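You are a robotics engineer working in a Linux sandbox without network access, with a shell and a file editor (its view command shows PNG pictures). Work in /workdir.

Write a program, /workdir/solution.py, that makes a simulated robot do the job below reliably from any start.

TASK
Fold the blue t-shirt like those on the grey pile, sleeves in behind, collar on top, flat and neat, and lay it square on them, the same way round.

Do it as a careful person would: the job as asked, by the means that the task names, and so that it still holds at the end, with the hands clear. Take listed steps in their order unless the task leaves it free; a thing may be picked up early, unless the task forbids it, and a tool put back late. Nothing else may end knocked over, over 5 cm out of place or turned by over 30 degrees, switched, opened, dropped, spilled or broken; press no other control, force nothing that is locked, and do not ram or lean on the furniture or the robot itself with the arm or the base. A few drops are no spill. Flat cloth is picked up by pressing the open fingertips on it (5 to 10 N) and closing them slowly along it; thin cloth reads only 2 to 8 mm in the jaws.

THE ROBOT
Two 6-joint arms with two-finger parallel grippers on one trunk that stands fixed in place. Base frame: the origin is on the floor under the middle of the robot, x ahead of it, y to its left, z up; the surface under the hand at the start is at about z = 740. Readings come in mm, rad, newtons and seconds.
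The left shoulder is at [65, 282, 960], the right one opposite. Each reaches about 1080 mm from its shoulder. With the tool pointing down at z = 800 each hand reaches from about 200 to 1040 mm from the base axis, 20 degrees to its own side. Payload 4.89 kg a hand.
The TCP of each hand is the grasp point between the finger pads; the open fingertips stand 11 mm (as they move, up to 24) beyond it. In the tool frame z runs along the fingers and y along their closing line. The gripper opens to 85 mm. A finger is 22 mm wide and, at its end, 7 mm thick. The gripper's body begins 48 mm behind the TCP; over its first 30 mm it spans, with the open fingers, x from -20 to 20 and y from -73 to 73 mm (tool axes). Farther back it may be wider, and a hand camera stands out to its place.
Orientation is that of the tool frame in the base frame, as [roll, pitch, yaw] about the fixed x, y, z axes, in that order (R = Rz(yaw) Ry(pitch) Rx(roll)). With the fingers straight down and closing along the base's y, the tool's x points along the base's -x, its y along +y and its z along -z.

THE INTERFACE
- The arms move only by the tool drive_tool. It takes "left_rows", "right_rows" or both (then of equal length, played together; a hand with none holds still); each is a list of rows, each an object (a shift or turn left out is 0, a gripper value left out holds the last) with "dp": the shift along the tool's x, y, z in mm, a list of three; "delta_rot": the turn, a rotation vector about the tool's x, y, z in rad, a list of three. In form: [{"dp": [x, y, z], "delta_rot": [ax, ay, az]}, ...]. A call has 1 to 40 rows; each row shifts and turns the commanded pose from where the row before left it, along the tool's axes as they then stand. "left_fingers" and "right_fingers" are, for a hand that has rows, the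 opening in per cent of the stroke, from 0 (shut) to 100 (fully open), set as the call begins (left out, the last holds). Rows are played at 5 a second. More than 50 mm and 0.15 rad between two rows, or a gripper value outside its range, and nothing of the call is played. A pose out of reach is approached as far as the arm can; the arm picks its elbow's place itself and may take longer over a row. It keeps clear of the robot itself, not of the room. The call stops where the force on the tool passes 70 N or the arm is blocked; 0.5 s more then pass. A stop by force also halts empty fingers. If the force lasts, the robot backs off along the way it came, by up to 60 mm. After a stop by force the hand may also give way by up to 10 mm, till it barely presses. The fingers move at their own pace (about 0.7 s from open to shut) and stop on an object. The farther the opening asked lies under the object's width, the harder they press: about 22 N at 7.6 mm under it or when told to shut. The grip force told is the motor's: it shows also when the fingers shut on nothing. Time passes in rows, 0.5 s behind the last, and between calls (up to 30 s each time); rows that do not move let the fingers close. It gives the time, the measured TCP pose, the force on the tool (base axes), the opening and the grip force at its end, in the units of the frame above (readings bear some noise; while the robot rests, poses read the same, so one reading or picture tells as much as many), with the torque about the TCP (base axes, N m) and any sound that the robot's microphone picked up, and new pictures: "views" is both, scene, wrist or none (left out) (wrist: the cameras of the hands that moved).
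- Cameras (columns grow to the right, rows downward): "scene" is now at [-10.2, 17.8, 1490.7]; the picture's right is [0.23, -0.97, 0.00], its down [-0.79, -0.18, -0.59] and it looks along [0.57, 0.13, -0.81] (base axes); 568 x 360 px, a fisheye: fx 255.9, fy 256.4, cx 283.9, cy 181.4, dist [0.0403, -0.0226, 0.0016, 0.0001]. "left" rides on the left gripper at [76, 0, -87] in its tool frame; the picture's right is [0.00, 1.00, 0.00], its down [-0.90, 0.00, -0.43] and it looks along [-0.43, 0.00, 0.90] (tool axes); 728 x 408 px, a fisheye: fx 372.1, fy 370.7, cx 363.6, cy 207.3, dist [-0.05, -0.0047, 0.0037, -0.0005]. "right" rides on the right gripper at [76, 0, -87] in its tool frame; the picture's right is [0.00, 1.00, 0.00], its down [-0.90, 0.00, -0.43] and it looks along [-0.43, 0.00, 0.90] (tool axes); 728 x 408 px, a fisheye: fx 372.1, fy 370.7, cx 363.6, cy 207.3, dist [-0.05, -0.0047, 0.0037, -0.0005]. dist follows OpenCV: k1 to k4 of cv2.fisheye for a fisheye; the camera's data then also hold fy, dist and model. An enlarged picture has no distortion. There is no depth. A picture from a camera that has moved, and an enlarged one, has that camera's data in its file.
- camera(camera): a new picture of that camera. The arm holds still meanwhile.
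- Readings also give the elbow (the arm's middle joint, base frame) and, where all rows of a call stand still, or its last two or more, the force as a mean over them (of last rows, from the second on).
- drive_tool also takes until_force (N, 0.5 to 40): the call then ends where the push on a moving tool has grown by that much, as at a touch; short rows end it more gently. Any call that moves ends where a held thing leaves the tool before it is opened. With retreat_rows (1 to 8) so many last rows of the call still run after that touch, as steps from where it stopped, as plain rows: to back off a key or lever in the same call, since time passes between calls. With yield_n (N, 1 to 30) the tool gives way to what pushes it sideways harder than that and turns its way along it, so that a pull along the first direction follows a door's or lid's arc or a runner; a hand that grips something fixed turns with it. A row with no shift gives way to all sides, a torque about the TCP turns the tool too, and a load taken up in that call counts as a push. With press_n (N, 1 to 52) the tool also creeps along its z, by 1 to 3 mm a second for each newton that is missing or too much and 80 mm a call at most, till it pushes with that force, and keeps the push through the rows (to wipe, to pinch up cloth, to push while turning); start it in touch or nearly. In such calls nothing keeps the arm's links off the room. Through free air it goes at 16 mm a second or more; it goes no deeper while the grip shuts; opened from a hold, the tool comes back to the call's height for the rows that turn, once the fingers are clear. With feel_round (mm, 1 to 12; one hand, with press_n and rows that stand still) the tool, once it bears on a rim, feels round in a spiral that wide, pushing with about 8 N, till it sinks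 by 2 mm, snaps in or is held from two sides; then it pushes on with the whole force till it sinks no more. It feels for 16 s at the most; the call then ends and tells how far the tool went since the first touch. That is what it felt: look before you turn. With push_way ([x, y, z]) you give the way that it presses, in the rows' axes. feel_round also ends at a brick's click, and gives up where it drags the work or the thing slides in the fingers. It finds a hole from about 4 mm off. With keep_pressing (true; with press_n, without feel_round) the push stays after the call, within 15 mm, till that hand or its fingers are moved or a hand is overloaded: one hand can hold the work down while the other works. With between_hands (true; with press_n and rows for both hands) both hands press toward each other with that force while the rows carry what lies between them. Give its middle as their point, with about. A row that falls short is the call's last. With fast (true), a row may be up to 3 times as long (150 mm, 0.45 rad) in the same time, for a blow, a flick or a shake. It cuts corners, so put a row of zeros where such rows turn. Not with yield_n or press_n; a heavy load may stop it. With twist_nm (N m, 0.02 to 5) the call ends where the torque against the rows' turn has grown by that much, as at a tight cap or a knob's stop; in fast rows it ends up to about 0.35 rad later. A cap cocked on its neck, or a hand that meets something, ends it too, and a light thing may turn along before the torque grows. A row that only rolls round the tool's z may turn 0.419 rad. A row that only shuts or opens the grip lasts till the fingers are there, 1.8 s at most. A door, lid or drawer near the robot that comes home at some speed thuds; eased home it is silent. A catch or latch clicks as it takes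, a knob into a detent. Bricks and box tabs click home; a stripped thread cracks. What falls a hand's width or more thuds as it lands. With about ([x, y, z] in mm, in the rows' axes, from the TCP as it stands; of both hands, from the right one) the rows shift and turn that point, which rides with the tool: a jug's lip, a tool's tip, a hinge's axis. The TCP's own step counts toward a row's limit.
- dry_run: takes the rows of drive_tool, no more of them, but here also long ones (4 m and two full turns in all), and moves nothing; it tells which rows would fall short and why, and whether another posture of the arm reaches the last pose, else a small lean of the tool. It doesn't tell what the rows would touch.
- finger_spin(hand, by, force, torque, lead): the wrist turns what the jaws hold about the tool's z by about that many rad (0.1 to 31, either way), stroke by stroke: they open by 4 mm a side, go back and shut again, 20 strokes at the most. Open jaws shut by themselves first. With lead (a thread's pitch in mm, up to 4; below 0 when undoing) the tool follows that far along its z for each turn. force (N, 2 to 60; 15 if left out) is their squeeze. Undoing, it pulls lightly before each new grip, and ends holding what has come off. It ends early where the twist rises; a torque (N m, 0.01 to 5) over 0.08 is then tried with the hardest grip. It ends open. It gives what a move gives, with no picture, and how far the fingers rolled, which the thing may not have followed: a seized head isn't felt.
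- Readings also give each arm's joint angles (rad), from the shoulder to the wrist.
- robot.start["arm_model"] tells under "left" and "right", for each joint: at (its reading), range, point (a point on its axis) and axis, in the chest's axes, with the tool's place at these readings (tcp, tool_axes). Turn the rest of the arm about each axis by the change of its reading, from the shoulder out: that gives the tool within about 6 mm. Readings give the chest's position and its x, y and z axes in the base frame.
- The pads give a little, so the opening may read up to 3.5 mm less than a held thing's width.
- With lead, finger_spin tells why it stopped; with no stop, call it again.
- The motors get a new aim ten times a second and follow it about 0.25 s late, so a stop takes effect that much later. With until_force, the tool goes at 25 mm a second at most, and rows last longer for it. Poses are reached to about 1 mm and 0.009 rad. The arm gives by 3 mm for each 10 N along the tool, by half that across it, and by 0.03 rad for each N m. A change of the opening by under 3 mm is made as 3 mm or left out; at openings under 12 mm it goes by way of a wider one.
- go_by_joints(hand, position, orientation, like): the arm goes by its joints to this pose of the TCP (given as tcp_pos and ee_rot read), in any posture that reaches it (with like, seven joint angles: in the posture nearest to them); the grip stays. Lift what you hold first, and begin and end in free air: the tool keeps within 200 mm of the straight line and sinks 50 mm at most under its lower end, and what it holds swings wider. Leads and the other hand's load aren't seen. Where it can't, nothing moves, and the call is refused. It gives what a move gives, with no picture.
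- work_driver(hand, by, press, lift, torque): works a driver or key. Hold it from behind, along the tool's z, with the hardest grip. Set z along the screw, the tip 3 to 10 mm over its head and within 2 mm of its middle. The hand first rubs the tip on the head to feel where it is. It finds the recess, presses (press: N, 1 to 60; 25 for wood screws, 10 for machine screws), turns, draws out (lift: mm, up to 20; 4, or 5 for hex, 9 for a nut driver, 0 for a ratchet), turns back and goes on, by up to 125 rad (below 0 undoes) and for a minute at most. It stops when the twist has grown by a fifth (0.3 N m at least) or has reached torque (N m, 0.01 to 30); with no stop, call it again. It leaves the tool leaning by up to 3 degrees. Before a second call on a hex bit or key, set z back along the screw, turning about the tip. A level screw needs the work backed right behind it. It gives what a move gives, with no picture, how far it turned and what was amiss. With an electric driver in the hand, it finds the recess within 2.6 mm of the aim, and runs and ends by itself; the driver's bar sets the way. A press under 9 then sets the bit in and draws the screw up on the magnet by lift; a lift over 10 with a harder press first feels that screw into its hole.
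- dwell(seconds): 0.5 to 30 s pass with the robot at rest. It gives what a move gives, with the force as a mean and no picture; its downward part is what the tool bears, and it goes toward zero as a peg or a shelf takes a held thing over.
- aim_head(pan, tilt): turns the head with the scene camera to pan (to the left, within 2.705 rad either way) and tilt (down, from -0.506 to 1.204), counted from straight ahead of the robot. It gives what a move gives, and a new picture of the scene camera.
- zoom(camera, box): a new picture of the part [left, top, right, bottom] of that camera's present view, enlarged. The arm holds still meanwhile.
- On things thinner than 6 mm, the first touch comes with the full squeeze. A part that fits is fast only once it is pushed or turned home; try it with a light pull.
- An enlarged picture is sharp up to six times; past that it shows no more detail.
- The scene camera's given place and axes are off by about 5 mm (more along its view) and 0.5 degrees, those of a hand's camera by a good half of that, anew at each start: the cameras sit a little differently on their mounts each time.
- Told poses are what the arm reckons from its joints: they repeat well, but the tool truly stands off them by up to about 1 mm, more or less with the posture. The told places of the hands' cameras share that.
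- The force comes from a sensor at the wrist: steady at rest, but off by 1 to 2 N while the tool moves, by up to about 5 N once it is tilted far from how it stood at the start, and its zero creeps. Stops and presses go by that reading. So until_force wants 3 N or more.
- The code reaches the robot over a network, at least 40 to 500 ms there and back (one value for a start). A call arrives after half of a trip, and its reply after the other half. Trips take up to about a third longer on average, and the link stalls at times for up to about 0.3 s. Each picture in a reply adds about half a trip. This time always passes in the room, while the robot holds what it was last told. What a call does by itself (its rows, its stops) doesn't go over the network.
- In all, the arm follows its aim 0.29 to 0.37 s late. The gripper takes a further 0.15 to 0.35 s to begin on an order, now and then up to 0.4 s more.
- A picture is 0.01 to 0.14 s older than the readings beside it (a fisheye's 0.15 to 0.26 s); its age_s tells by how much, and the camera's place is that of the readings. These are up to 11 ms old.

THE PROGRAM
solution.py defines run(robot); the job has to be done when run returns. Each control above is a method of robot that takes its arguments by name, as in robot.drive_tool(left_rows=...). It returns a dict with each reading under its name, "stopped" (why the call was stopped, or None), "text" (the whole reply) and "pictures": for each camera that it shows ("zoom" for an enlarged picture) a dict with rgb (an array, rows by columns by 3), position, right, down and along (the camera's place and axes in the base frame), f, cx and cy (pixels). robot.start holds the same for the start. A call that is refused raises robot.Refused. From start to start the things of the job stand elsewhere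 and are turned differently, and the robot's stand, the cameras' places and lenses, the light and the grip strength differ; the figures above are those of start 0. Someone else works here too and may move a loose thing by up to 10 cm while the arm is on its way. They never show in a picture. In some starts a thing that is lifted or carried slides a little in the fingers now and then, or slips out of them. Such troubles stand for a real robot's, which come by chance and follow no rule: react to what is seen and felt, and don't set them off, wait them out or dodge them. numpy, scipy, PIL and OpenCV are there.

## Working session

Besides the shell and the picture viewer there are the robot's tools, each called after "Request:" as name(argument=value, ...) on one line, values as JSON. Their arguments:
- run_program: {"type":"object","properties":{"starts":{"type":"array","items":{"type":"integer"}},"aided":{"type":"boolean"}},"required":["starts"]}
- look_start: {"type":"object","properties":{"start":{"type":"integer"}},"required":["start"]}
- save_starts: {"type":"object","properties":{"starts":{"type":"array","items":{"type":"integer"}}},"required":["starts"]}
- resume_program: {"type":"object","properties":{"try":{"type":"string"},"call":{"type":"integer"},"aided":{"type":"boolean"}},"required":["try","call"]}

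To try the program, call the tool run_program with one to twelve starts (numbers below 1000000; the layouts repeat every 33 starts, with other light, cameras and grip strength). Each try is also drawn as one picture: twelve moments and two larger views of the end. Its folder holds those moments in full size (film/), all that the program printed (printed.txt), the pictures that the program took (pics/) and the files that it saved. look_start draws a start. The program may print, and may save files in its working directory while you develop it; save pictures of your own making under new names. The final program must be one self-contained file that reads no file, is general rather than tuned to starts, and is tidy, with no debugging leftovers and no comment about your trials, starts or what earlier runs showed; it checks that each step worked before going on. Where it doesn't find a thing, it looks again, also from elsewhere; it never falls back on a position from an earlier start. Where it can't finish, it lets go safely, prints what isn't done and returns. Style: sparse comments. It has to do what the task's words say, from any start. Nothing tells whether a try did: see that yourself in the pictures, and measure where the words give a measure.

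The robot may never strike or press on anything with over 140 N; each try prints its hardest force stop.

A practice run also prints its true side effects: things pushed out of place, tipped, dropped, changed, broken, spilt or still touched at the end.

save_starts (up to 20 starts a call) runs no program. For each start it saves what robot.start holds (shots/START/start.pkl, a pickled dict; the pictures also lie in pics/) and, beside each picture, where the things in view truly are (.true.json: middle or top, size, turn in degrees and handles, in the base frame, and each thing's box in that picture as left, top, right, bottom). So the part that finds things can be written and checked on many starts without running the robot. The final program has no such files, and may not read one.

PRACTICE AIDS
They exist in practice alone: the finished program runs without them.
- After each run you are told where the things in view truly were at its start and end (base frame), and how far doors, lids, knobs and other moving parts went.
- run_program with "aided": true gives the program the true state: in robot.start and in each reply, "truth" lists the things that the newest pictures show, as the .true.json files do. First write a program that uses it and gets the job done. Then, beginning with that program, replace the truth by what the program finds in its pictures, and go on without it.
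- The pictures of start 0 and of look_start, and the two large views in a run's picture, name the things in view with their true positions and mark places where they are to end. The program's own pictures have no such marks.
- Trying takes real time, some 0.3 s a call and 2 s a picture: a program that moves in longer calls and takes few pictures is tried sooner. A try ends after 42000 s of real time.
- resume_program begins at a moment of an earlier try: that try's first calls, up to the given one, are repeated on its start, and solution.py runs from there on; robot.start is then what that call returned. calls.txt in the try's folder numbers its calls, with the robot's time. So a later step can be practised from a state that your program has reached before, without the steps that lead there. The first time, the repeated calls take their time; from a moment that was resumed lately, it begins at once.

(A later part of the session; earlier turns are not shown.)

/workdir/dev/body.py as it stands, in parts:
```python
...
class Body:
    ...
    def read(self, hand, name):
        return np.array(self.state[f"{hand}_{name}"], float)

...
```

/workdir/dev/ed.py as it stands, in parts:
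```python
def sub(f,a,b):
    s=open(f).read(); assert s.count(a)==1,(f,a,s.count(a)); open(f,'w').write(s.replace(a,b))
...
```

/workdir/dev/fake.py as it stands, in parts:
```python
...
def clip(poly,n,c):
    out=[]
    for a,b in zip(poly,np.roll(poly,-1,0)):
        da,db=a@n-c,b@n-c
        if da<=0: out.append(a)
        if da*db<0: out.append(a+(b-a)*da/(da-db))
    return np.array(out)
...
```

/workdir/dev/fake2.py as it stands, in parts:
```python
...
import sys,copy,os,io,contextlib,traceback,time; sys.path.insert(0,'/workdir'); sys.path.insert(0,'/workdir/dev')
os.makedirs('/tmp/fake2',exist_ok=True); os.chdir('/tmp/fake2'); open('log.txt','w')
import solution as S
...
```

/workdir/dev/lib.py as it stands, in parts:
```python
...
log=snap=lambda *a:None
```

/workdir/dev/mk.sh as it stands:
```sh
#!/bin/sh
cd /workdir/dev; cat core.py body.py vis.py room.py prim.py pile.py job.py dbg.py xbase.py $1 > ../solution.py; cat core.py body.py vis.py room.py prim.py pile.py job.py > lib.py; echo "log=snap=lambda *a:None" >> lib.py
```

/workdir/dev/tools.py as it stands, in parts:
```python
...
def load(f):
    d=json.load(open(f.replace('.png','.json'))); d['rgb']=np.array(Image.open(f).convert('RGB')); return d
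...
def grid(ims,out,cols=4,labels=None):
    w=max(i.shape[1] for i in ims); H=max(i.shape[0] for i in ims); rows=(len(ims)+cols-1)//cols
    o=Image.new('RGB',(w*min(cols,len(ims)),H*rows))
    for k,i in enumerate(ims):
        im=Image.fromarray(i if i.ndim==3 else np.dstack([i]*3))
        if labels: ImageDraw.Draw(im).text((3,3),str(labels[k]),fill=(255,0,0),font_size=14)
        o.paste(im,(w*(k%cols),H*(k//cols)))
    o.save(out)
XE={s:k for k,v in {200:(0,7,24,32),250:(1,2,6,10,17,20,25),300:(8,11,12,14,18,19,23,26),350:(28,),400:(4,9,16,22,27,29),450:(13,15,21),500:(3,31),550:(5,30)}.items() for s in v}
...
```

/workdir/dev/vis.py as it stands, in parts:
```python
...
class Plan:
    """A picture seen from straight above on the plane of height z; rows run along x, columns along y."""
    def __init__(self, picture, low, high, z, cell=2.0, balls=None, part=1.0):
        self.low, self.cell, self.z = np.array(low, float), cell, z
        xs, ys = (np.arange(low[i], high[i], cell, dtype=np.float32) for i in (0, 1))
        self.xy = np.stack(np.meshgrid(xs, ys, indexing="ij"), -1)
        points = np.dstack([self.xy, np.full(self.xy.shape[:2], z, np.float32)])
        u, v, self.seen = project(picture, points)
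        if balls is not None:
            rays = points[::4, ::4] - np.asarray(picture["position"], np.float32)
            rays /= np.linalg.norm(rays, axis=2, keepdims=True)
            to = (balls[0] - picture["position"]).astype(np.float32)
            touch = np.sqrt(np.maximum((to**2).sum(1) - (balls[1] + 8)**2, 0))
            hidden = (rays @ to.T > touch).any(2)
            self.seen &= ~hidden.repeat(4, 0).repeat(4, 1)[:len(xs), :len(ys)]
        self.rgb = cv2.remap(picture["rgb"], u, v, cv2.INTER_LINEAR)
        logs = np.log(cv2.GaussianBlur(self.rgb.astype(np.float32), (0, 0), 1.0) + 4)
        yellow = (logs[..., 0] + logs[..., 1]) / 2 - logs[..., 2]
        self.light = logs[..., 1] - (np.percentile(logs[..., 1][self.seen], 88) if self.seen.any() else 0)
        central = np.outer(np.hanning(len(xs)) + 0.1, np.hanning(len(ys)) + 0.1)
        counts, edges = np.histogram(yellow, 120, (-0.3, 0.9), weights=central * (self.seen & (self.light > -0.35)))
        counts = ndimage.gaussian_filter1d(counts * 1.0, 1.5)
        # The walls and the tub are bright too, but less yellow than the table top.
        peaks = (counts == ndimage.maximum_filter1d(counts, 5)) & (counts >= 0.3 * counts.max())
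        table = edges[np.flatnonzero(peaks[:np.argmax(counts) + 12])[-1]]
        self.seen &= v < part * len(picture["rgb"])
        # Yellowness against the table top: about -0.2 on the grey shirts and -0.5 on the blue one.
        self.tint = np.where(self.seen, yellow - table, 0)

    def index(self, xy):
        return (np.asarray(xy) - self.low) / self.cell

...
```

```bash
cd /workdir; sed -n 251,460p dev/job.py; cat dev/dbg.py dev/xbase.py dev/x1.py dev/x2.py dev/map.py dev/tint.py dev/ed.py
```

```text
    @staticmethod
    def straight(widths):
        return abs(np.median(widths) - STRIP / 2) < 17 and np.abs(widths - np.median(widths)).max() < 28

    def folded_side(self, pattern):
        """The side that lies folded under along its line while the other lies open."""
        for side in (1, -1):
            log('   widths', side, pattern.widths(side).round().astype(int), pattern.lies_open(side))
        return next((s for s in (1, -1) if self.straight(pattern.widths(s)) and pattern.lies_open(-s)), None)

    def fold_second(self, pattern, first):
        edge = np.polyval(np.polyfit(STATIONS, pattern.widths(first), 1), [55, 672])
        asides = -first * (STRIP / 2 + V['take1'] - 0.7 * np.clip(edge - STRIP / 2, -15, 15))
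        scene = self.tuck(self.fold_line(pattern, asides), first * across(pattern.down), V['rise'], 5.0, opening=V['open'])
        if scene is None:
            return False
        self.look(scene, TABLE + 6)
        pattern = Pattern(self.shirt, self.room.near, pattern)
        snap(self, 'fit', pattern)
        self.folded_side(pattern)
        self.collar = -pattern.down
        return True

    def cross_line(self, folded, down, hands):
        """Spots for both hands that far from the collar end, where the sides lie doubled."""
        spots = {}
        for hand, side in zip(hands, (1, -1)):
            out = side * across(folded.collar)
            xy = folded.at(side * folded.width / 2, folded.length / 2 - down)
            edge = folded.shape.edge(xy + (down > folded.length - 60) * 25 * folded.collar, out)
            spots[hand] = Spot(xy + out * (np.nan_to_num(edge) - V['edge2']), heading(folded.collar))
        return spots

    def plan_carry(self, low, held, collar, hang, place, top, peel):
        """Legs that let the shirt hang from both hands and lay it at the place, the collar first."""
        twist = wrap(heading(place.collar) - heading(collar))
        middle = (held["left"] + held["right"]) / 2
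        arms = {h: xy - middle + V['taut2'] * unit(xy - middle) for h, xy in held.items()}
        pair = lambda xy, angle: {h: xy + spun(arms[h], angle) for h in HANDS}
        first, last, high = middle + peel * collar, place.at(0, V['extra']), hang + 85
        ways = [(pair(middle, 0), self.room.ground(middle) - TABLE + 35, 0, {"speed": 120}), (pair(first, 0), hang + 15, 0, {"speed": 250}),
                (pair(first, 0), high, 0, {"speed": 200})]
        ways += [(pair(first + t * (last - first), t * twist), high, t * twist, {"rows": 2}) for t in (1 - np.cos(np.arange(1, 9) * np.pi / 8)) / 2]
        ways += [(pair(last, twist), top + hang + 40, twist, {"rows": 4}), (pair(last, twist), top + hang + 5, twist, {"speed": 150})]
        ways += [(pair(place.at(0, d - hang), twist), top + h, twist, {"speed": v}) for d, h, v in ((45, 50, V['down2']), (0, 14, 100))]
        legs = self.legs({h: low[h][3] for h in HANDS}, *ways, rolls={h: low[h][4:] @ way(low[h][3]) for h in HANDS})
        return legs if legs and self.free(legs, low) else None

    def carry(self, folded, down, opening, places, top, length):
        """Takes the shirt by a line across it and lays it on the first place in reach, its part beyond the line under it."""
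        hang = down - opening / 2 + 3
        lines = [self.cross_line(folded, down, hands) for hands in (HANDS, HANDS[::-1])]
        choices = [(spots, list(islice(self.grips(spots, opening=opening, above=12.0), 40))) for spots in lines]
        for place, (spots, grips) in product(places, choices):
            neck = place.moved(length / 2 * place.collar)
            crossed = (spots["left"].xy - spots["right"].xy) @ across(folded.collar) < 0 and place.collar[0] > 0.5
            for grip, peel in product(() if crossed else grips, V['peel']):
                legs = self.plan_carry(grip[1], {h: s.xy for h, s in spots.items()}, folded.collar, hang, neck, top, peel)
                if legs:
                    log('   carry', *[s.xy.round() for s in spots.values()], place.centre.round(), place.collar, peel, *[legs[k][h][4:].round(1) for k in (0, 11, -1) for h in HANDS])
                    self.go(self.PARKED)
                    held = self.pinch(spots, grip, folded.shape, opening)
                    log('   held', *[self.body.read(h, "gripper_width") for h in HANDS])
                    if min(self.body.read(h, "gripper_width") for h in HANDS) < V['thin'] and self.thin < 2:
                        self.thin += 1
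                        raise Again("only the top layer is held")
                    self.thin = 0
                    legs = self.plan_carry(self.body.now, held, folded.collar, hang, neck, top, peel) or legs
                    self.go(*legs[:12], views="scene")
                    self.go(*legs[12:])
                    self.collar = place.collar
                    self.look(self.let_go(), TABLE + top + 12)
                    return True
        log('   OUT OF REACH')
        return False

    def free_places(self, collar):
        """Places on the table where the folded shirt is in easy reach and leaves room for the pile, the best first."""
        room, found = self.room, []
        swept = self.swept(self.within_reach())
        centres = np.stack(np.meshgrid(room.near + np.arange(150, 480, 20), np.arange(-300, 460, 20)), -1).reshape(-1, 2)
        for to in (way(0), way(np.pi / 2 * np.sign(collar[1]))):
            rim = np.stack([Place(centres, to).at(a, b) for a in (-140, 0, 140) for b in (-215, -90, 90, 190)], 1)
            spare = np.minimum(room.plan.read(room.from_other, rim) + 10, room.plan.read(swept, rim) - 15).min(1)
            spare = np.minimum(spare, rim[..., 0].min(1) - room.near)
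            cost = self.strain(centres, to, 860) + 4 * np.maximum(15 - spare, 0) - 0.5 * np.minimum(spare, 50)
            found += [(cost[k], Place(centres[k], to)) for k in np.argsort(cost)[np.arange(6)**2]]
        takes = lambda place: {h: Spot(place.at(80 * SIDE[h], -160), heading(place.collar)) for h in HANDS}
        return [place for _, place in sorted(found, key=lambda each: each[0]) if any(self.grips(takes(place), opening=V['open3'], above=12.0))]

    def strip(self):
        """The shirt with both sides folded under, if it lies so."""
        strip = Folded(self.shirt, self.collar)
        fault = strip.fault((STRIP - 18, STRIP + 42), (LENGTH - 30, LENGTH + 30))
        return None if fault else strip

    def packet(self, z):
        """The shirt folded across as well, as a hand camera sees it, and what is wrong with it."""
        plan = self.overhead(Place(self.shirt.centre, self.collar), z)
        shirt = plan and plan.blue()
        packet = Folded(shirt or self.shirt, self.collar)
        top(self, packet)
        return packet, packet.fault((WIDTH - 24, WIDTH + 23), (FOLDED - 24, FOLDED + 22))

    def fold_across(self, strip):
        return self.carry(strip, V['length'], V['open2'], self.free_places(strip.collar), 0.0, FOLDED)

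    def stack(self, packet, on_pile):
        room = self.room
        if not on_pile:
            self.check_pile()
            self.slide(self.within_reach(packet.shape).centre)
            room.update(self.park())
        return self.carry(packet, packet.length - V['tab'], V['open3'], [room.pile], PILE_TOP - TABLE, packet.length)

    def off_pile(self, packet):
        """How far the folded shirt's edges are from the pile's, at most."""
        aside, along = self.room.pile.own(packet.shape.points)
        edges = np.array([aside.max(), -aside.min(), along.max(), -along.min()]) - np.repeat([WIDTH, FOLDED], 2) / 2
        log('PLACED', 'edges', edges.round(), 'ang', round(np.degrees(wrap(heading(packet.collar) - heading(self.room.pile.collar))), 1))
        return np.abs(edges).max()

    def spread(self):
        """One step toward a shirt that lies front up with both sides folded under; returns whether that was the last."""
        shirt, pattern = self.shirt, Pattern(self.shirt, self.room.near)
        corner, lined = self.corner, self.lined
        self.corner, self.lined = None, False
        snap(self, 'fit', pattern)
        log('   merit', round(pattern.quality, 2), 'area', round(shirt.area / 1000))
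        if pattern.quality > 0.42 and shirt.area > 175e3 and self.sides < 7 and self.misses < 3:
            self.sides += 1
            front, first = self.shows_front(pattern), self.folded_side(pattern)
            if front and first and abs(pattern.down[1]) > 0.9 and self.fold_second(pattern, first):
                return True
            if (front and self.fold_first(pattern)) or self.lay_again(pattern, not front):
                return False
        self.sides = 0
        try:
            if not (lined and self.misses < 2 and self.by_ends()):
                self.line_out(corner)
        except Again:
            if not self.lifted_off():
                self.corner, self.lined = corner, lined
            raise
        return False

    def lifted_off(self):
        return [h for h in self.holding if self.body.now[h][2] > TABLE + 150]

    def on_pile(self):
        return np.mean(self.room.plan.read(self.room.from_pile, self.shirt.inside[::20]) < 0) > 0.3

    def work(self, stage="heap"):
        """Goes by what the shirt looks like after each step, and falls back to spreading it where a fold went wrong."""
        lays, upset = 0, False
        for _ in range(V['steps']):
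            try:
                if upset:
                    self.recover()
                    upset = False
                if stage == "folded":
                    on_pile = self.on_pile()
                    packet, fault = self.packet(PILE_TOP + 8 if on_pile else TABLE + 8)
                    if on_pile and not fault and self.off_pile(packet) < 21:
                        self.overlay = packet.centre - self.room.pile.centre
                        return None
                    lays += 1
                    if fault and V['once'] and (on_pile or packet.length > 420):
                        self.off_pile(packet)
                        self.overlay = packet.centre - self.room.pile.centre
                        return fault
                    if (fault and not V['once']) or lays > 3 or not self.stack(packet, on_pile):
                        log('REDO', fault)
                        stage, lays = "heap", 0
                elif stage == "strip":
                    strip = self.strip()
                    stage = "folded" if strip and self.fold_across(strip) else "loose"
                elif stage == "heap":
                    self.make_room(self.on_pile())
                    self.look()
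                    stage = "loose"
                elif self.spread():
                    stage = "strip"
                self.misses = 0
            except Again as trouble:
                log('AGAIN', trouble)
                upset = True
        return "the shirt could not be folded neatly"

    def recover(self):
        """Puts down what the hands still hold and looks again."""
        b = self.body
        hands = [h for h in self.lifted_off() if b.read(h, "gripper_width") >= 0.7]
        lines = {h: legs for h in hands for legs in [self.plan_line(h)] if legs}
        if lines:
            hand = min(lines, key=lambda h: np.linalg.norm(lines[h][0][h][:2] - b.now[h][:2]))
            idle, self.holding = other(hand), {hand}
            away = self.PARKED[idle] + [0, 200 * SIDE[idle], 0, 0, 0, 0]
            b.play(b.paths([{idle: b.now[idle], "rows": 3}, {idle: away}]), **{idle + "_fingers": 50})
            self.lay_line(hand, lines[hand])
        elif hands:
            raise Hopeless("there is no place to put the shirt down")
        else:
            self.holding = {h for h in HANDS if b.now[h][2] < TABLE + 150}
            self.look(self.let_go(60.0) if self.holding else None)

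    def begin(self):
        self.body.play(self.body.paths([self.PARKED]))
        self.look(self.room.survey())
        self.find_pile()


import time as _time, pickle as _pickle, glob as _glob, json as _json
np.set_printoptions(precision=2, suppress=True, linewidth=200, legacy='1.25')
_LOG = open('log.txt', 'a')


def log(*a):
    print(*a, file=_LOG, flush=True)


class Spy:
    def __init__(self, robot):
        self._r = robot; self.start = robot.start; self.Refused = robot.Refused; self.n = 0; self.t0 = _time.time(); self.truth = robot.start.get('truth')
    def __getattr__(self, name):
        f = getattr(self._r, name)
        def g(**kw):
            t = _time.time(); r = f(**kw); self.n += 1
            if r.get('truth'): self.truth = r['truth']
            opt = {k: (len(v) if k.endswith('rows') else round(v, 2) if isinstance(v, float) else v) for k, v in kw.items()}
            s = f"#{self.n} {name} {opt} real {_time.time()-t:.0f}/{_time.time()-self.t0:.0f} clock {r.get('clock')}"
            for h in HANDS:
                if h + '_rows' in kw and h + '_tcp_pos' in r:
                    s += f"\n    {h} {r[h+'_tcp_pos']} F {r[h+'_force']} w {r[h+'_gripper_width']} g {r[h+'_finger_force']}"
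            for line in r['text'].split('\n'):
                if 'joints allow' in line: continue
                if ':' not in line[:45] or 'stopped' in line or 'reach' in line or 'sound' in line or 'heard' in line or 'short' in line:
                    if name in ('drive_tool', 'dry_run'): s += '\n    ! ' + line[:300]
            for th in r.get('truth') or []:
                if 'own_corners' in th and name == 'drive_tool':
                    s += f"\n    T {[[int(x) for x in c] for c in th['own_corners']]} neck {[int(x) for x in th['neck']]} open {th['lies_open']} top {th['top_z']}"
            if r.get('pictures'):
                _pickle.dump({'pictures': r['pictures'], 'truth': r.get('truth'), 'state': {k: v for k, v in r.items() if k not in ('pictures', 'truth')}}, open(f'c{self.n:03d}_{name}.pkl', 'wb'))
            log(s)
            return r
        return g
    def shirt(self):
        return [t for t in self.truth if 'blue' in t['name']][0]


def layout_of(start):
    tab = _json.load(open('/workdir/dev/layouts.json'))
    p = np.array(start['left_tcp_pos'] + start['right_tcp_pos'])
    return int(np.argmin([np.linalg.norm(p - np.array(v)) for v in tab]))


V = dict(press=9.0, once=True, stretch=4.0, hem=18, lead=15, taut=3, down=250, end=6, take=23, take1=0, rise=225, open=42.0, steps=15, gap=820,
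         length=374, edge2=60, open2=75.0, taut2=6, extra=30, down2=200, peel=(250, 150, 50), tab=28, open3=60.0, thin=4.8)
_N = [0]


def snap(job, name, pattern=None):
    plan = job.shirt.plan; im = plan.rgb.copy(); im[~plan.seen] //= 3
    if pattern is not None:
        for p, g in zip(pattern.at(*pattern.MODEL.T), pattern.gaps):
            cv2.circle(im, tuple(plan.index(p)[::-1].round().astype(int).tolist()), 1, (0, 255, 0) if g < 12 else (255, 0, 0), -1)
    else:
        _N[0] += 1
        _pickle.dump(dict(zoom=job.room.zoom, scene=job.room.scene, truth=job.robot.truth, error=job.room.error, call=job.robot.n), open(f'v{_N[0]:02d}.pkl', 'wb'))
    log('SNAP', _N[0], name, 'error', job.room.error)
    cv2.imwrite(f'v{_N[0]:02d}.png', im[::-1, ::-1, ::-1])



def top(job, packet):
    plan = packet.shape.plan; im = plan.rgb.copy(); im[~plan.seen] //= 3
    pile = job.room.pile
    cv2.polylines(im, [plan.index(pile.at(np.array([143, -143, -143, 143]), np.array([186, 186, -186, -186])))[:, ::-1].round().astype(np.int32)], True, (255, 0, 0))
    _N[0] += 1; cv2.imwrite(f'v{_N[0]:02d}.png', im[::-1, ::-1, ::-1]); cv2.imwrite('top.png', im[::-1, ::-1, ::-1]); log('SNAP', _N[0], 'top at call', job.robot.n)


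def run(robot):
    robot = Spy(robot); s = layout_of(robot.start)
    V.update(VARIANTS.get(s, {})); log('V', V)
    job = Job(robot)
    try:
        job.begin(); left = job.work()
    except (Again, Hopeless) as e:
        left = repr(e)
    log('END', left); print('END', left, 'snaps', _N[0])
    if job.home:
        laden = job.on_pile()
        ok = job.slide(job.home.centre, laden); log('HOME', ok, job.room.pile.centre - job.home.centre)
        if laden and left is None:
            job.shirt.centre = job.room.pile.centre; job.packet(PILE_TOP + 8)
    job.park()


VARIANTS = {13: dict(edge2=55), 14: dict(edge2=55), 2: dict(edge2=55), 4: dict(edge2=66), 8: dict(edge2=66), 1: dict(edge2=66)}


def run(robot):
    robot = Spy(robot); V.update(TRY); log('V', V)
    job = Job(robot)
    try:
        job.look(job.room.survey(), TABLE + 6)
        finish(job)
    except (Again, Hopeless) as e:
        log('END', repr(e)); print(repr(e))


TRY = dict()
"""map.py run S:K... : room maps at snapshots"""
import sys,re; from tools import *; import lib as S
ims=[];A=sys.argv[2:]
for a in A:
    s,k=map(int,a.split(':')); d=pickle.load(open(f'/workdir/runs/{sys.argv[1]}_start{s}/v{k:02d}.pkl','rb'))
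    class R: start=start(s%33)
    b=S.Body(R); b.now=dict(S.Hands.PARKED); r=S.Room(R,b); r.near=XE[s%33]; r.far=r.near+700; r.middle=R.start['left_tcp_pos'][1]*0+json.load(open(f'/workdir/shots/{s%33}/pics/000_scene.true.json'))['things'][0]['centre'][1]
    r.update(d['scene']); p=r.whole(S.TUB_TOP-5); im=p.rgb.copy(); im[~p.seen]//=3; im[abs(r.from_other)<3]=(255,0,0); im[abs(r.from_pile)<3]=(0,255,0)
    ims.append(im[::-1,::-1])
grid(ims,'/workdir/pics/a.png',3,A)
"""table reference on all saved pictures: old mode vs the yellowest peak"""
from tools import *; import lib as S
bad=0;n=0
for f in sorted(glob.glob('/workdir/runs/023_start*/v[0-9][0-9].pkl')):
    s=int(f.split('start')[1].split('/')[0]); d=pickle.load(open(f,'rb')); m=json.load(open(f'/workdir/shots/{s}/pics/000_scene.true.json'))['things'][0]['centre'][1]
    r=[]
    for z in (743,762,810):
        p=S.Plan(d['scene'],(XE[s],m-950),(XE[s]+730,m+950),z,4.0); t=p.tint[10:150,170:330]; t=t[(p.light[10:150,170:330]>-.35)&(t>-.06)]; r.append(np.median(t))
    n+=1
    if np.abs(r).max()>.02: print(f[-22:],np.round(r,3))
print(n)
def sub(f,a,b):
    s=open(f).read(); assert s.count(a)==1,(f,a,s.count(a)); open(f,'w').write(s.replace(a,b))
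def cut(f,a,b,new):
    s=open(f).read(); i=s.index(a); j=s.index(b,i) if b else len(s); open(f,'w').write(s[:i]+new+s[j:])
```

```bash
cd /workdir/dev; cat tools.py; cat > t30.py <<'E'
from tools import *; import lib as S, sys
ims=[];A=sys.argv[2:]
for a in A:
    s,k=map(int,a.split(':')); d=pickle.load(open(f'/workdir/runs/{sys.argv[1]}_start{s}/v{k:02d}.pkl','rb'))
    m=json.load(open(f'/workdir/shots/{s%33}/pics/000_scene.true.json'))['things'][0]['centre'][1]
    p=S.Plan(d['scene'],(XE[s%33],m-950),(XE[s%33]+730,m+950),810,4.0)
    ims.append(p.rgb[::-1,::-1].copy())
    t=np.clip((p.tint+0.15)/0.3*255,0,255).astype(np.uint8); ims.append(cv2.applyColorMap(t,cv2.COLORMAP_JET)[::-1,::-1,::-1].copy())
    ims.append(np.dstack([(p.rgb[...,c]>=248)*255 for c in range(3)]).astype(np.uint8)[::-1,::-1].copy())
    print(a, [p.rgb[40:60,j:j+10].reshape(-1,3).mean(0).round().tolist() for j in range(100,400,40)])
grid(ims,'/workdir/pics/a.png',3,[a for a in A for _ in range(3)])
E
rm -f ../pics/a.png; python t30.py 023 30:2 30:6 30:7 30:14 5:2
```

```text
import json,pickle,glob,os,re,numpy as np,cv2
from PIL import Image,ImageDraw
np.set_printoptions(precision=2,suppress=True,linewidth=200)
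def load(f):
    d=json.load(open(f.replace('.png','.json'))); d['rgb']=np.array(Image.open(f).convert('RGB')); return d
def start(s): return pickle.load(open(f'/workdir/shots/{s}/start.pkl','rb'))
def show(rgb): return np.ascontiguousarray(rgb[::-1,::-1])
def grid(ims,out,cols=4,labels=None):
    w=max(i.shape[1] for i in ims); H=max(i.shape[0] for i in ims); rows=(len(ims)+cols-1)//cols
    o=Image.new('RGB',(w*min(cols,len(ims)),H*rows))
    for k,i in enumerate(ims):
        im=Image.fromarray(i if i.ndim==3 else np.dstack([i]*3))
        if labels: ImageDraw.Draw(im).text((3,3),str(labels[k]),fill=(255,0,0),font_size=14)
        o.paste(im,(w*(k%cols),H*(k//cols)))
    o.save(out)
XE={s:k for k,v in {200:(0,7,24,32),250:(1,2,6,10,17,20,25),300:(8,11,12,14,18,19,23,26),350:(28,),400:(4,9,16,22,27,29),450:(13,15,21),500:(3,31),550:(5,30)}.items() for s in v}
def calls(run,s,kind='*'):
    return [(int(os.path.basename(f)[1:4]),pickle.load(open(f,'rb'))) for f in sorted(glob.glob(f'/workdir/runs/{run}_start{s}/c[0-9][0-9][0-9]_{kind}.pkl'))]
30:2 [[166.0, 151.0, 135.0], [142.0, 135.0, 133.0], [255.0, 245.0, 217.0], [72.0, 79.0, 94.0], [181.0, 174.0, 165.0], [247.0, 225.0, 192.0], [203.0, 180.0, 152.0], [181.0, 161.0, 136.0]]
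30:6 [[167.0, 151.0, 135.0], [141.0, 135.0, 133.0], [254.0, 242.0, 213.0], [83.0, 92.0, 110.0], [100.0, 109.0, 129.0], [247.0, 225.0, 192.0], [202.0, 180.0, 152.0], [181.0, 161.0, 136.0]]
30:7 [[166.0, 151.0, 135.0], [142.0, 135.0, 133.0], [255.0, 248.0, 221.0], [255.0, 248.0, 222.0], [252.0, 234.0, 204.0], [215.0, 199.0, 176.0], [119.0, 118.0, 121.0], [93.0, 96.0, 107.0]]
30:14 [[170.0, 154.0, 136.0], [141.0, 134.0, 133.0], [116.0, 123.0, 137.0], [113.0, 124.0, 146.0], [106.0, 118.0, 140.0], [100.0, 110.0, 131.0], [202.0, 180.0, 153.0], [183.0, 163.0, 138.0]]
5:2 [[147.0, 142.0, 125.0], [92.0, 96.0, 101.0], [105.0, 105.0, 102.0], [53.0, 64.0, 81.0], [123.0, 126.0, 126.0], [184.0, 177.0, 159.0], [177.0, 170.0, 152.0], [132.0, 127.0, 112.0]]
```

View /workdir/pics/a.png

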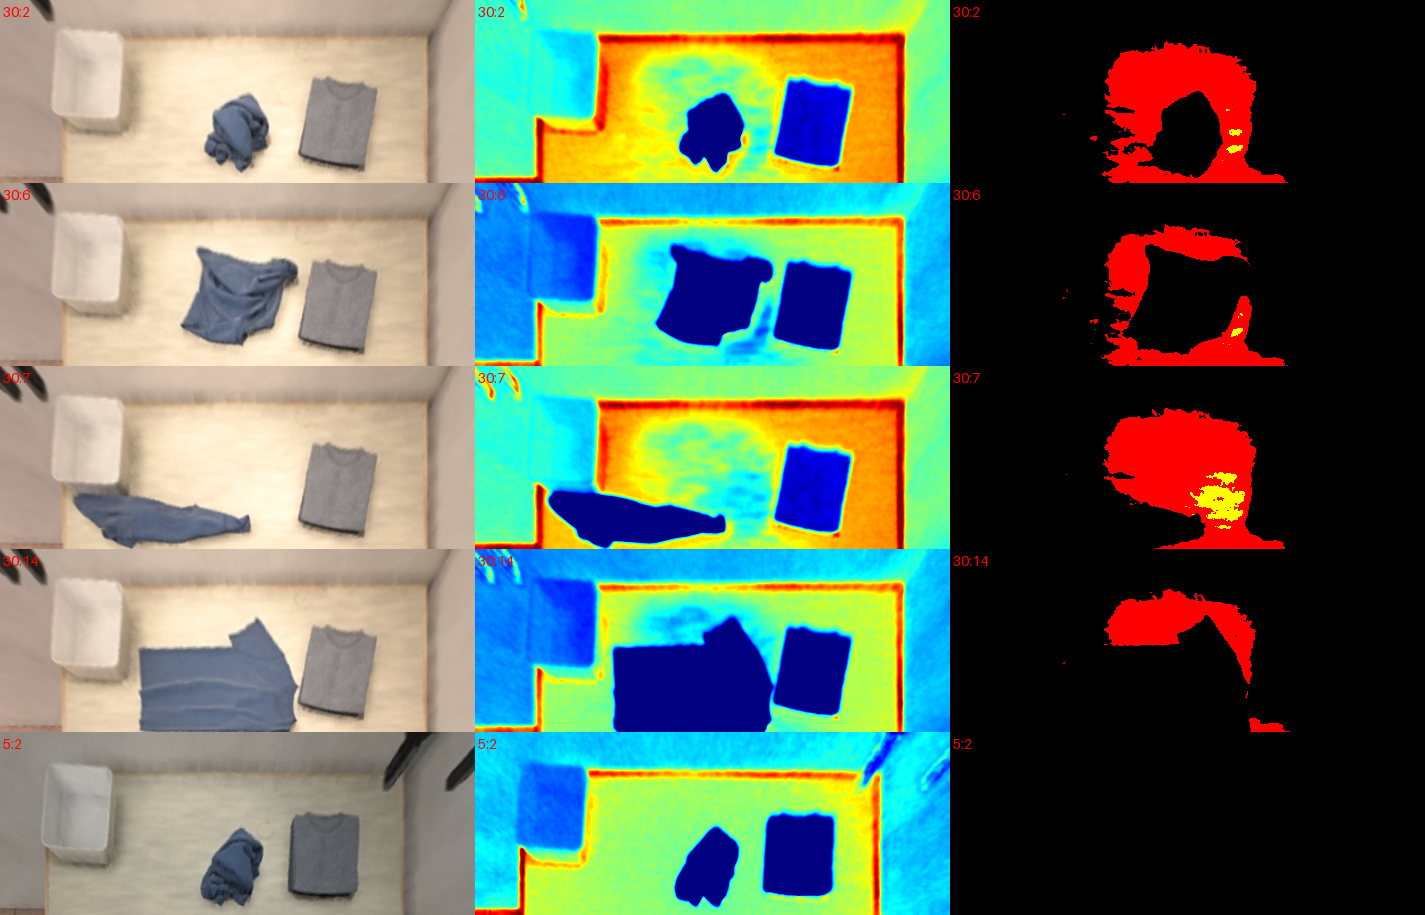

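```bash
cd /workdir/dev; cat > e.py <<'E'
from ed import *
sub('vis.py',"""        central = np.outer(np.hanning(len(xs)) + 0.1, np.hanning(len(ys)) + 0.1)
        counts, edges = np.histogram(yellow, 120, (-0.3, 0.9), weights=central * (self.seen & (self.light > -0.35)))
""","""        central = np.outer(np.hanning(len(xs)) + 0.1, np.hanning(len(ys)) + 0.1)
        self.tinted = self.seen & (logs.max(2) < np.log(252))
        counts, edges = np.histogram(yellow, 120, (-0.3, 0.9), weights=central * (self.tinted & (self.light > -0.35)))
""".replace('self.tinted','unclipped'))
sub('vis.py',"np.where(self.seen, yellow - table, 0)","np.where(self.seen & unclipped, yellow - table, 0)")
E
python e.py; sh mk.sh x1.py; rm -f ../pics/a.png; python map.py 023 30:2 30:6 30:7 30:14 30:10 30:12 5:2 1:3 9:3 16:4 0:3 13:4; python tint.py
```

```text
uns/023_start8/v16.pkl [0.   0.01 0.05]
184
```

View /workdir/pics/a.png

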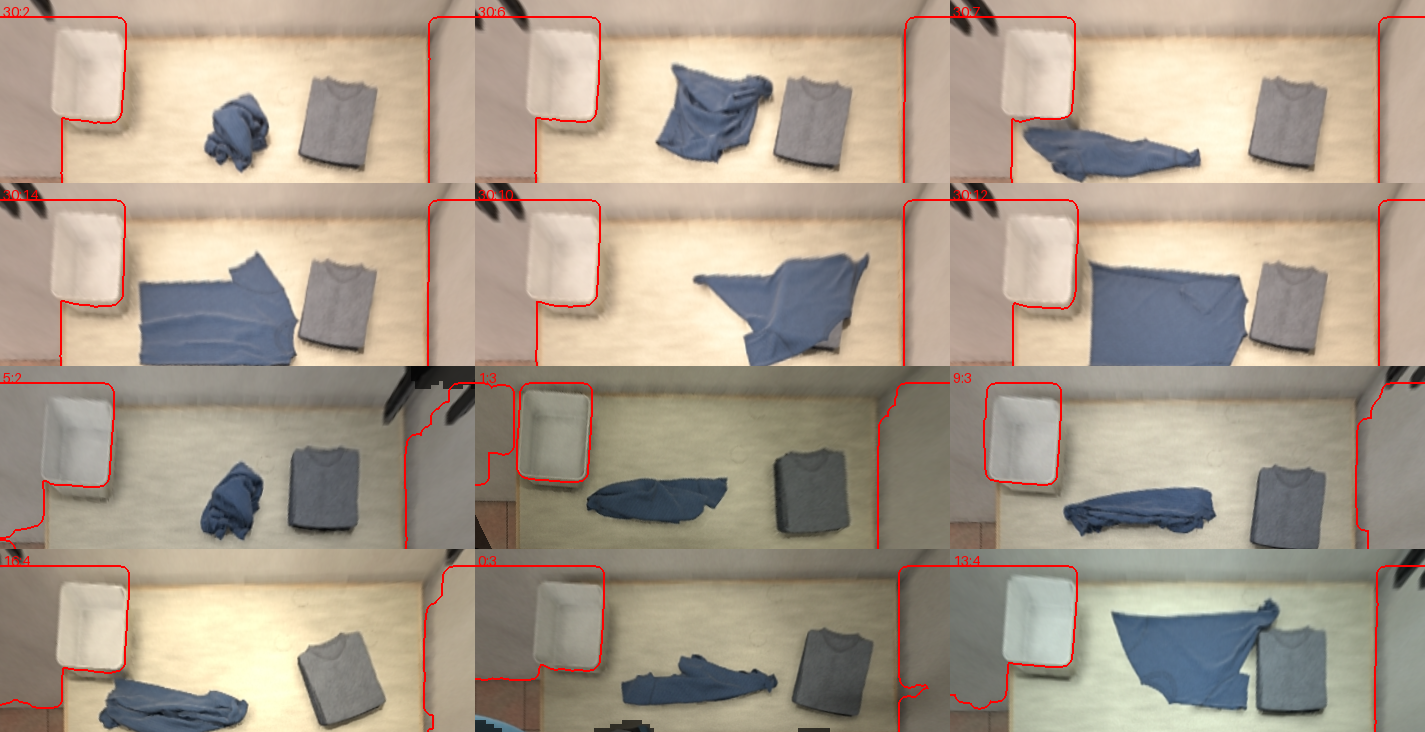

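```bash
cd /workdir/dev; cat fake.py
```

```text
"""Kinematic stand-in with drawn pictures: catches coding errors and unreachable plans. usage: fake.py starts..."""
import sys,copy,os,io,contextlib,traceback,time; sys.path.insert(0,'/workdir'); sys.path.insert(0,'/workdir/dev')
os.makedirs('/tmp/fake',exist_ok=True); os.chdir('/tmp/fake'); open('log.txt','w')
import solution as S
from solution import way,across,unit,heading,spun,at,HANDS,OUTLINE
from tools import *
from scipy.spatial.transform import Rotation as Ro
TC={6:100,14:100,13:-50,1:-450,31:-300,5:-100,24:100,25:150,30:150,2:50,3:100}
PILES={5:(862,-547,-91),31:(750,-650,-80)}
def clip(poly,n,c):
    out=[]
    for a,b in zip(poly,np.roll(poly,-1,0)):
        da,db=a@n-c,b@n-c
        if da<=0: out.append(a)
        if da*db<0: out.append(a+(b-a)*da/(da-db))
    return np.array(out)
FOLD=clip(clip(clip(OUTLINE,np.array([0,1.]),143),np.array([0,-1.]),143),np.array([1.,0]),360)
class Fake:
    class Refused(Exception): pass
    def __init__(s,n):
        s.n=n; s.start=start(n); th=json.load(open(f'/workdir/shots/{n}/pics/000_scene.true.json'))['things']
        for f in glob.glob(f'/workdir/shots/{n}/pics/*.true.json'): th+=json.load(open(f))['things']
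        p=[t for t in th if 'folded' in t['name'] and t['centre'][2]>760]; s.pile=(*p[0]['centre'][:2],p[0]['yaw']) if p else PILES[n]
        t=th[0]; c=np.array(t['centre'][:2]); s.poly=np.array([t['own_corners'][0][:2],c+[-60,-20],c+[-60,-110],c+[90,-100],c+[140,20],c+[30,120],c+[-60,110]]); s.z=742
        s.st=copy.copy(s.start); s.arms={h:S.Arm(h,s.start) for h in HANDS}; s.st['text']=''; s.pan=s.start['head pan, tilt'][0]; s.stage='heap'; s.grip={}; s.front=False
        s.xe=XE[n]; s.tc=TC.get(n,0); s.path=''; s.top=0; s.truth(); s.start['truth']=s.st['truth']; s.bad=0; s.notes=[]
    def truth(s): s.st['truth']=[dict(name='blue',own_corners=[[0,0,0],[1,0,0]],neck=[0,1 if s.front else -1,0],lies_open=0,top_z=0)]
    def draw(s,pos,right,down,along,f,w,h):
        pic=dict(position=np.array(pos,float),right=right,down=down,along=along,f=f,cx=w/2,cy=h/2,rgb=np.zeros((h,w,3),np.uint8)); im=pic['rgb']; im[:]=(150,147,138)
        def fill(poly,z,col):
            P=np.c_[poly,np.full(len(poly),z)]-pos; P=clip(P,-along,-30)
            if len(P)>2: cv2.fillPoly(im,[np.round(16*np.c_[w/2+f*(P@right)/(P@along),h/2+f*(P@down)/(P@along)]).astype(np.int32)],col,cv2.LINE_AA,4)
        box=lambda a,b,c,d: np.array([[a,c],[b,c],[b,d],[a,d]],float)
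        fill(box(s.xe-12,s.xe+700,s.tc-800,s.tc+800),740,(190,150,105)); fill(box(s.xe+14,s.xe+680,s.tc-780,s.tc+780),740,(200,195,165))
        fill(box(s.xe+265,s.xe+605,s.tc+503,s.tc+775),810,(200,198,190))
        for z in (745,755,765,775): fill(spun(FOLD-[174,0],np.radians(s.pile[2]-90))+s.pile[:2],z,(100,102,104))
        fill(s.poly,s.z,(65,88,115)); return pic
    def scene(s,aim=None,f=150.,w=568,h=360):
        pos=np.array([-10,18,1490.]); a=at(way(s.pan)*np.cos(.87),-np.sin(.87)) if aim is None else aim; r=unit(np.cross(a,[0,0,1.])); return s.draw(pos,r,np.cross(a,r),a,f,w,h)
    def reply(s,pics):
        s.truth(); return dict(s.st,pictures=pics)
    def tip(s,h): return (np.array(s.st[h+'_tcp_pos'])+24*Ro.from_euler('xyz',s.st[h+'_ee_rot']).as_matrix()[:,2])[:2]
    def put(s,m,w,body=None):
        (m0,m1),(w0,w1)=np.array(m,float),np.array(w)
        for k in ((1,-1) if body is not None else (s.k,)):
            a=heading(w1-w0)-heading((m1-m0)*[1,k]); T=lambda p,k=k,a=a:spun((np.asarray(p,float)-(m0+m1)/2)*[1,k],a)+(w0+w1)/2
            if body is None or (T(s.shape.mean(0))-w0)@across(w1-w0)*((body-w0)@across(w1-w0))>0: break
        s.T=T; s.I=lambda p:spun(np.asarray(p,float)-(w0+w1)/2,-a)*[1,k]+(m0+m1)/2; s.k=k; s.front=k>0; s.poly=s.T(s.shape)
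    def cut(s,shape,m,keep,more=0):
        n=across(unit(m[1]-m[0])); n=-n*np.sign((keep-m[0])@n); return clip(shape,n,n@m[0]+more)
    def release(s):
        T={h:s.tip(h) for h in s.grip}; hs=list(T); W=[T[h] for h in hs]
        if len(T)==2 and s.stage in('packet','strip','placed'):
            to=-across(unit(T['left']-T['right'])); to=to*np.sign(-across(s.grip['left']-s.grip['right'])@(s.to if s.stage!='strip' else s.T([0,0])-s.T([100,0]))); s.to=to; mid=np.mean(W,0); s.poly=spun(FOLD-[338 if s.stage=='strip' else 306,0],heading(-to))+mid
            on=np.linalg.norm(mid+150*to-s.pile[:2])<100; s.z=787 if on else 750; s.stage='placed' if on else 'packet'; s.path+='P'*bool(on)
        elif len(T)==1:
            if s.stage!='heap': s.notes.append('relined')
            a=W[0]; d=unit(s.high-a); s.poly=np.array([a-15*d,a+300*d+80*across(d),a+690*d+50*across(d),a+680*d-70*across(d),a+350*d-90*across(d)]); s.stage='line'
        elif s.stage=='line':
            m=np.array([[690,-245.],[159,370.]])[::1 if s.n%2 else -1]*[1,1 if s.n%4<2 else -1]; s.shape=s.cut(OUTLINE,m,np.zeros(2)); s.put(m,W,s.high); s.stage='flat'
        else:
            m=np.array([s.I(s.grip[h]) for h in hs])
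            if s.top>1200: s.shape=s.cut(OUTLINE,m,np.array([345.,0]),-12); s.put(m,W,s.high); s.stage='flat'
            else:
                s.shape=s.cut(s.shape,m,np.array([100.,0])); s.put(m,W); s.stage='strip'; s.z=745
        s.path+=s.stage[0]; s.grip={}; s.top=0
    def drive_tool(s,**kw):
        s.st=copy.copy(s.st); s.st['stopped']=None
        assert not (kw.get('fast') and 'press_n' in kw)
        if any(kw.get(h+'_fingers',0)>6 for h in s.grip): s.release()
        n=len(kw.get('left_rows') or kw.get('right_rows')); assert n<=40
        for i in range(n):
            B={}
            for h in HANDS:
                p=np.array(s.st[h+'_tcp_pos']); R=Ro.from_euler('xyz',s.st[h+'_ee_rot']).as_matrix()
                if kw.get(h+'_rows'):
                    r=kw[h+'_rows'][i]; k=3 if kw.get('fast') else 1
                    assert np.linalg.norm(r['dp'])<=50*k and np.linalg.norm(r['delta_rot'])<=.15*k,r
                    p=p+R@r['dp']; R=R@Ro.from_rotvec(r['delta_rot']).as_matrix()
                    if not s.arms[h].reaches(p,R,-3): s.notes.append(f'{s.stage}: unreachable {h} {p.round()} {s.arms[h].solve(p,R)[0].round(2)} {s.arms[h].solve(p,R)[1]:.0f}')
                    s.st[h+'_tcp_pos']=p.round(1).tolist(); s.st[h+'_ee_rot']=Ro.from_matrix(R).as_euler('xyz').tolist()
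                    tp=p+11*R[:,2]
                    if not s.grip and tp[2]<765 and s.st[h+'_gripper_width']>80:
                        c=way(np.radians(s.pile[2]+90)); d=tp[:2]-s.pile[:2]; q=np.array([d@c,d@across(c)]); pen=np.array([191,154])-abs(q)
                        if pen.min()>0:
                            k=np.argmin(pen); sh=-np.sign(q[k])*pen[k]*(c,across(c))[k]; s.pile=(*(s.pile[:2]+sh),s.pile[2]); s.path+='.'*(s.path[-1:]!='.')
                            if s.stage=='placed': s.poly=s.poly+sh
                    if h in s.grip and p[2]>s.top-5: s.high=s.tip(h); s.top=max(s.top,p[2])
                B[h]=s.arms[h].balls(p,R)
                if (B[h][0][:,0]+B[h][1]).max()>s.xe+695: s.notes.append(f'{s.stage}: WALL {h}')
            (a,ra),(b,rb)=B.values(); g=(np.linalg.norm(a[:,None]-b[None],axis=2)-ra[:,None]-rb).min()
            if g<0: s.notes.append(f'{s.stage}: ARMS {g:.0f}')
            if 'until_force' in kw and np.linalg.norm(s.tip('left')-s.tip('right'))>(765 if s.stage=='line' else 590): s.st['stopped']='force'; break
        for h in HANDS:
            if h+'_fingers' in kw and kw.get(h+'_rows'):
                s.st[h+'_gripper_width']=max(6,kw[h+'_fingers']*.85)
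                if kw[h+'_fingers']==0 and h not in s.grip: s.grip[h]=s.tip(h)
        for h in HANDS: s.st[h+'_force']=[0,0,7. if 'press_n' in kw else 0]
        s.st['clock']=round(s.st['clock']+.9+.2*n,1); pics={}
        if kw.get('views') in('scene','both'): pics['scene']=s.scene()
        if kw.get('views') in('wrist','both'):
            for h in HANDS:
                R=Ro.from_euler('xyz',s.st[h+'_ee_rot']).as_matrix(); pics[h]=s.draw(np.array(s.st[h+'_tcp_pos'])+R@[76,0,-87],R@[0,1,0],R@unit([-.9,0,-.43]),R@unit([-.43,0,.9]),330.,728,408)
        return s.reply(pics)
    def aim_head(s,pan,tilt): s.pan=pan; return s.reply({'scene':s.scene()})
    def camera(s,camera): return s.reply({'scene':s.scene()})
    def zoom(s,camera,box):
        p=s.scene(); ray=lambda u,v: unit(p['along']+p['right']*(u-284)/150+p['down']*(v-180)/150); C=[ray(box[i],box[j]) for i in(0,2) for j in(1,3)]; a=unit(sum(C))
        return s.reply({'zoom':s.scene(a,284/np.tan(max(np.arccos(c@a) for c in C)),568,568)})
if __name__=='__main__':
    V0=dict(getattr(S,'V',{}))
    for n in sys.argv[1:] or range(33):
        if V0: S.V.update(V0)
        F=Fake(int(n)); S.Job.shows_front=lambda self,p:F.front; o=io.StringIO(); t=time.time(); p0=np.array(F.pile); S._N[0]=0
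        if hasattr(S,'log'): S.log('START',n)
        try:
            with contextlib.redirect_stdout(o): S.run(F)
        except Exception: print(traceback.format_exc()[-200:])
        print(n,F.xe,F.path,o.getvalue().strip()[:150],(F.pile-p0)[:2].round(),'clock',F.st['clock'],f'cpu {time.time()-t:.0f}',len(F.notes),F.notes[:1] or '')
```

```bash
cd /workdir/dev; python - <<'E'
from ed import *
sub('fake.py',"if s.stage!='heap': s.notes.append('relined')","if s.path.count('l')>1: s.notes.append('relined')")
s=open('fake.py').read().replace('/tmp/fake','/tmp/fake2'); open('fake2.py','w').write(s)
s=open('x1.py').read(); s=s[:s.index('VARIANTS = ')]+'VARIANTS = {}\n'; open('x1.py','w').write(s)
E
sh mk.sh x1.py; (OMP_NUM_THREADS=1 timeout 560 python fake.py $(seq 0 2 32) > /tmp/f1.txt 2>&1 &  OMP_NUM_THREADS=1 timeout 560 python fake2.py $(seq 1 2 31) > /tmp/f2.txt 2>&1; wait); cat /tmp/f1.txt /tmp/f2.txt | cut -c1-220
```

```text
0 200 llfffsp.Pp. END None snaps 12 [-0. -2.] clock 203.3 cpu 9 0 
2 250 .llfffsp.Pp. END None snaps 12 [-0. -2.] clock 210.4 cpu 8 0 
4 400 .llfffsp.Pp. END None snaps 12 [-0. -2.] clock 212.2 cpu 8 0 
6 250 llfffsp.Pp. END None snaps 12 [ 0. -3.] clock 202.7 cpu 8 0 
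8 300 .llfffsp.Pp. END None snaps 12 [ 0. -3.] clock 212.4 cpu 8 0 
10 250 llfffsp.Pp. END None snaps 12 [-0. -3.] clock 203.1 cpu 9 0 
12 300 .llfffsp.Pp. END None snaps 12 [-0. -2.] clock 213.2 cpu 8 0 
14 300 llfffsp.Pp. END None snaps 12 [ 0. -3.] clock 200.3 cpu 8 0 
16 400 .llfffsp.Pp. END None snaps 12 [ 1. -3.] clock 209.0 cpu 8 0 
18 300 .llfffsp.Pp. END None snaps 12 [-0. -2.] clock 211.4 cpu 8 0 
20 250 llfffsp.Pp. END None snaps 12 [ 0. -3.] clock 201.7 cpu 8 0 
22 400 .llfffsp.Pp. END None snaps 12 [ 0. -2.] clock 211.2 cpu 8 0 
24 200 .llfffsp.Pp. END None snaps 12 [-0. -2.] clock 212.8 cpu 8 0 
26 300 .llfffsp.Pp. END None snaps 12 [-1. -3.] clock 212.8 cpu 8 0 
28 350 llfffsp.Pp. END None snaps 12 [ 1. -3.] clock 198.9 cpu 8 0 
30 550 llfffsllffff END the shirt could not be folded neatly snaps 15 [0. 0.] clock 249.2 cpu 23 2 ['relined']
32 200 .llfffsp.Pp. END None snaps 12 [-0.  1.] clock 206.2 cpu 8 0 
1 250 llfffsp.Pp. END None snaps 12 [ 0. -2.] clock 206.7 cpu 8 0 
3 500 .llfffsp.Pp. END None snaps 12 [-7. -3.] clock 229.9 cpu 14 0 
5 550 llflflflfl END the shirt could not be folded neatly snaps 16 [0 0] clock 224.0 cpu 17 4 ['relined']
7 200 .llfffsp.Pp. END None snaps 12 [ 0. -3.] clock 212.6 cpu 9 0 
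9 400 .llfffsp.Pp. END None snaps 12 [-8.  0.] clock 232.6 cpu 9 0 
11 300 .llfffsp.Pp. END None snaps 12 [-0. -2.] clock 213.6 cpu 9 1 ['placed: unreachable right [671.  76. 906.] [ 0.63  1.34  0.    0.88  1.97 -0.67] -0']
13 450 .llfffsp.Pp. END None snaps 12 [ 0. -4.] clock 215.2 cpu 9 0 
15 450 .llfffsp.Pp. END None snaps 12 [ 0. -2.] clock 212.4 cpu 7 0 
17 250 llfffsp.Pp. END None snaps 12 [-0. -2.] clock 203.7 cpu 9 14 ['heap: ARMS -24']
19 300 .llfffsp.Pp. END None snaps 12 [ 0. -2.] clock 210.4 cpu 9 0 
21 450 llfffsp.Pp. END None snaps 12 [ 0. -3.] clock 206.1 cpu 9 0 
23 300 .llfffsp.Pp. END None snaps 12 [ 0. -2.] clock 210.2 cpu 8 0 
25 250 .llfffsp.Pp END None snaps 12 [-0. -0.] clock 198.7 cpu 13 0 
27 400 .llfffsp.Pp. END None snaps 12 [-8. -0.] clock 230.8 cpu 8 0 
29 400 .llfffsp.Pp. END None snaps 12 [-8.  0.] clock 231.8 cpu 9 0 
31 500 .llfffsp.Pp. END None snaps 12 [ 0. -3.] clock 218.2 cpu 7 1 ['packet: unreachable right [ 794. -950.  901.] [-0.77  1.3   0.1   1.4   1.57  0.62] 1']
```

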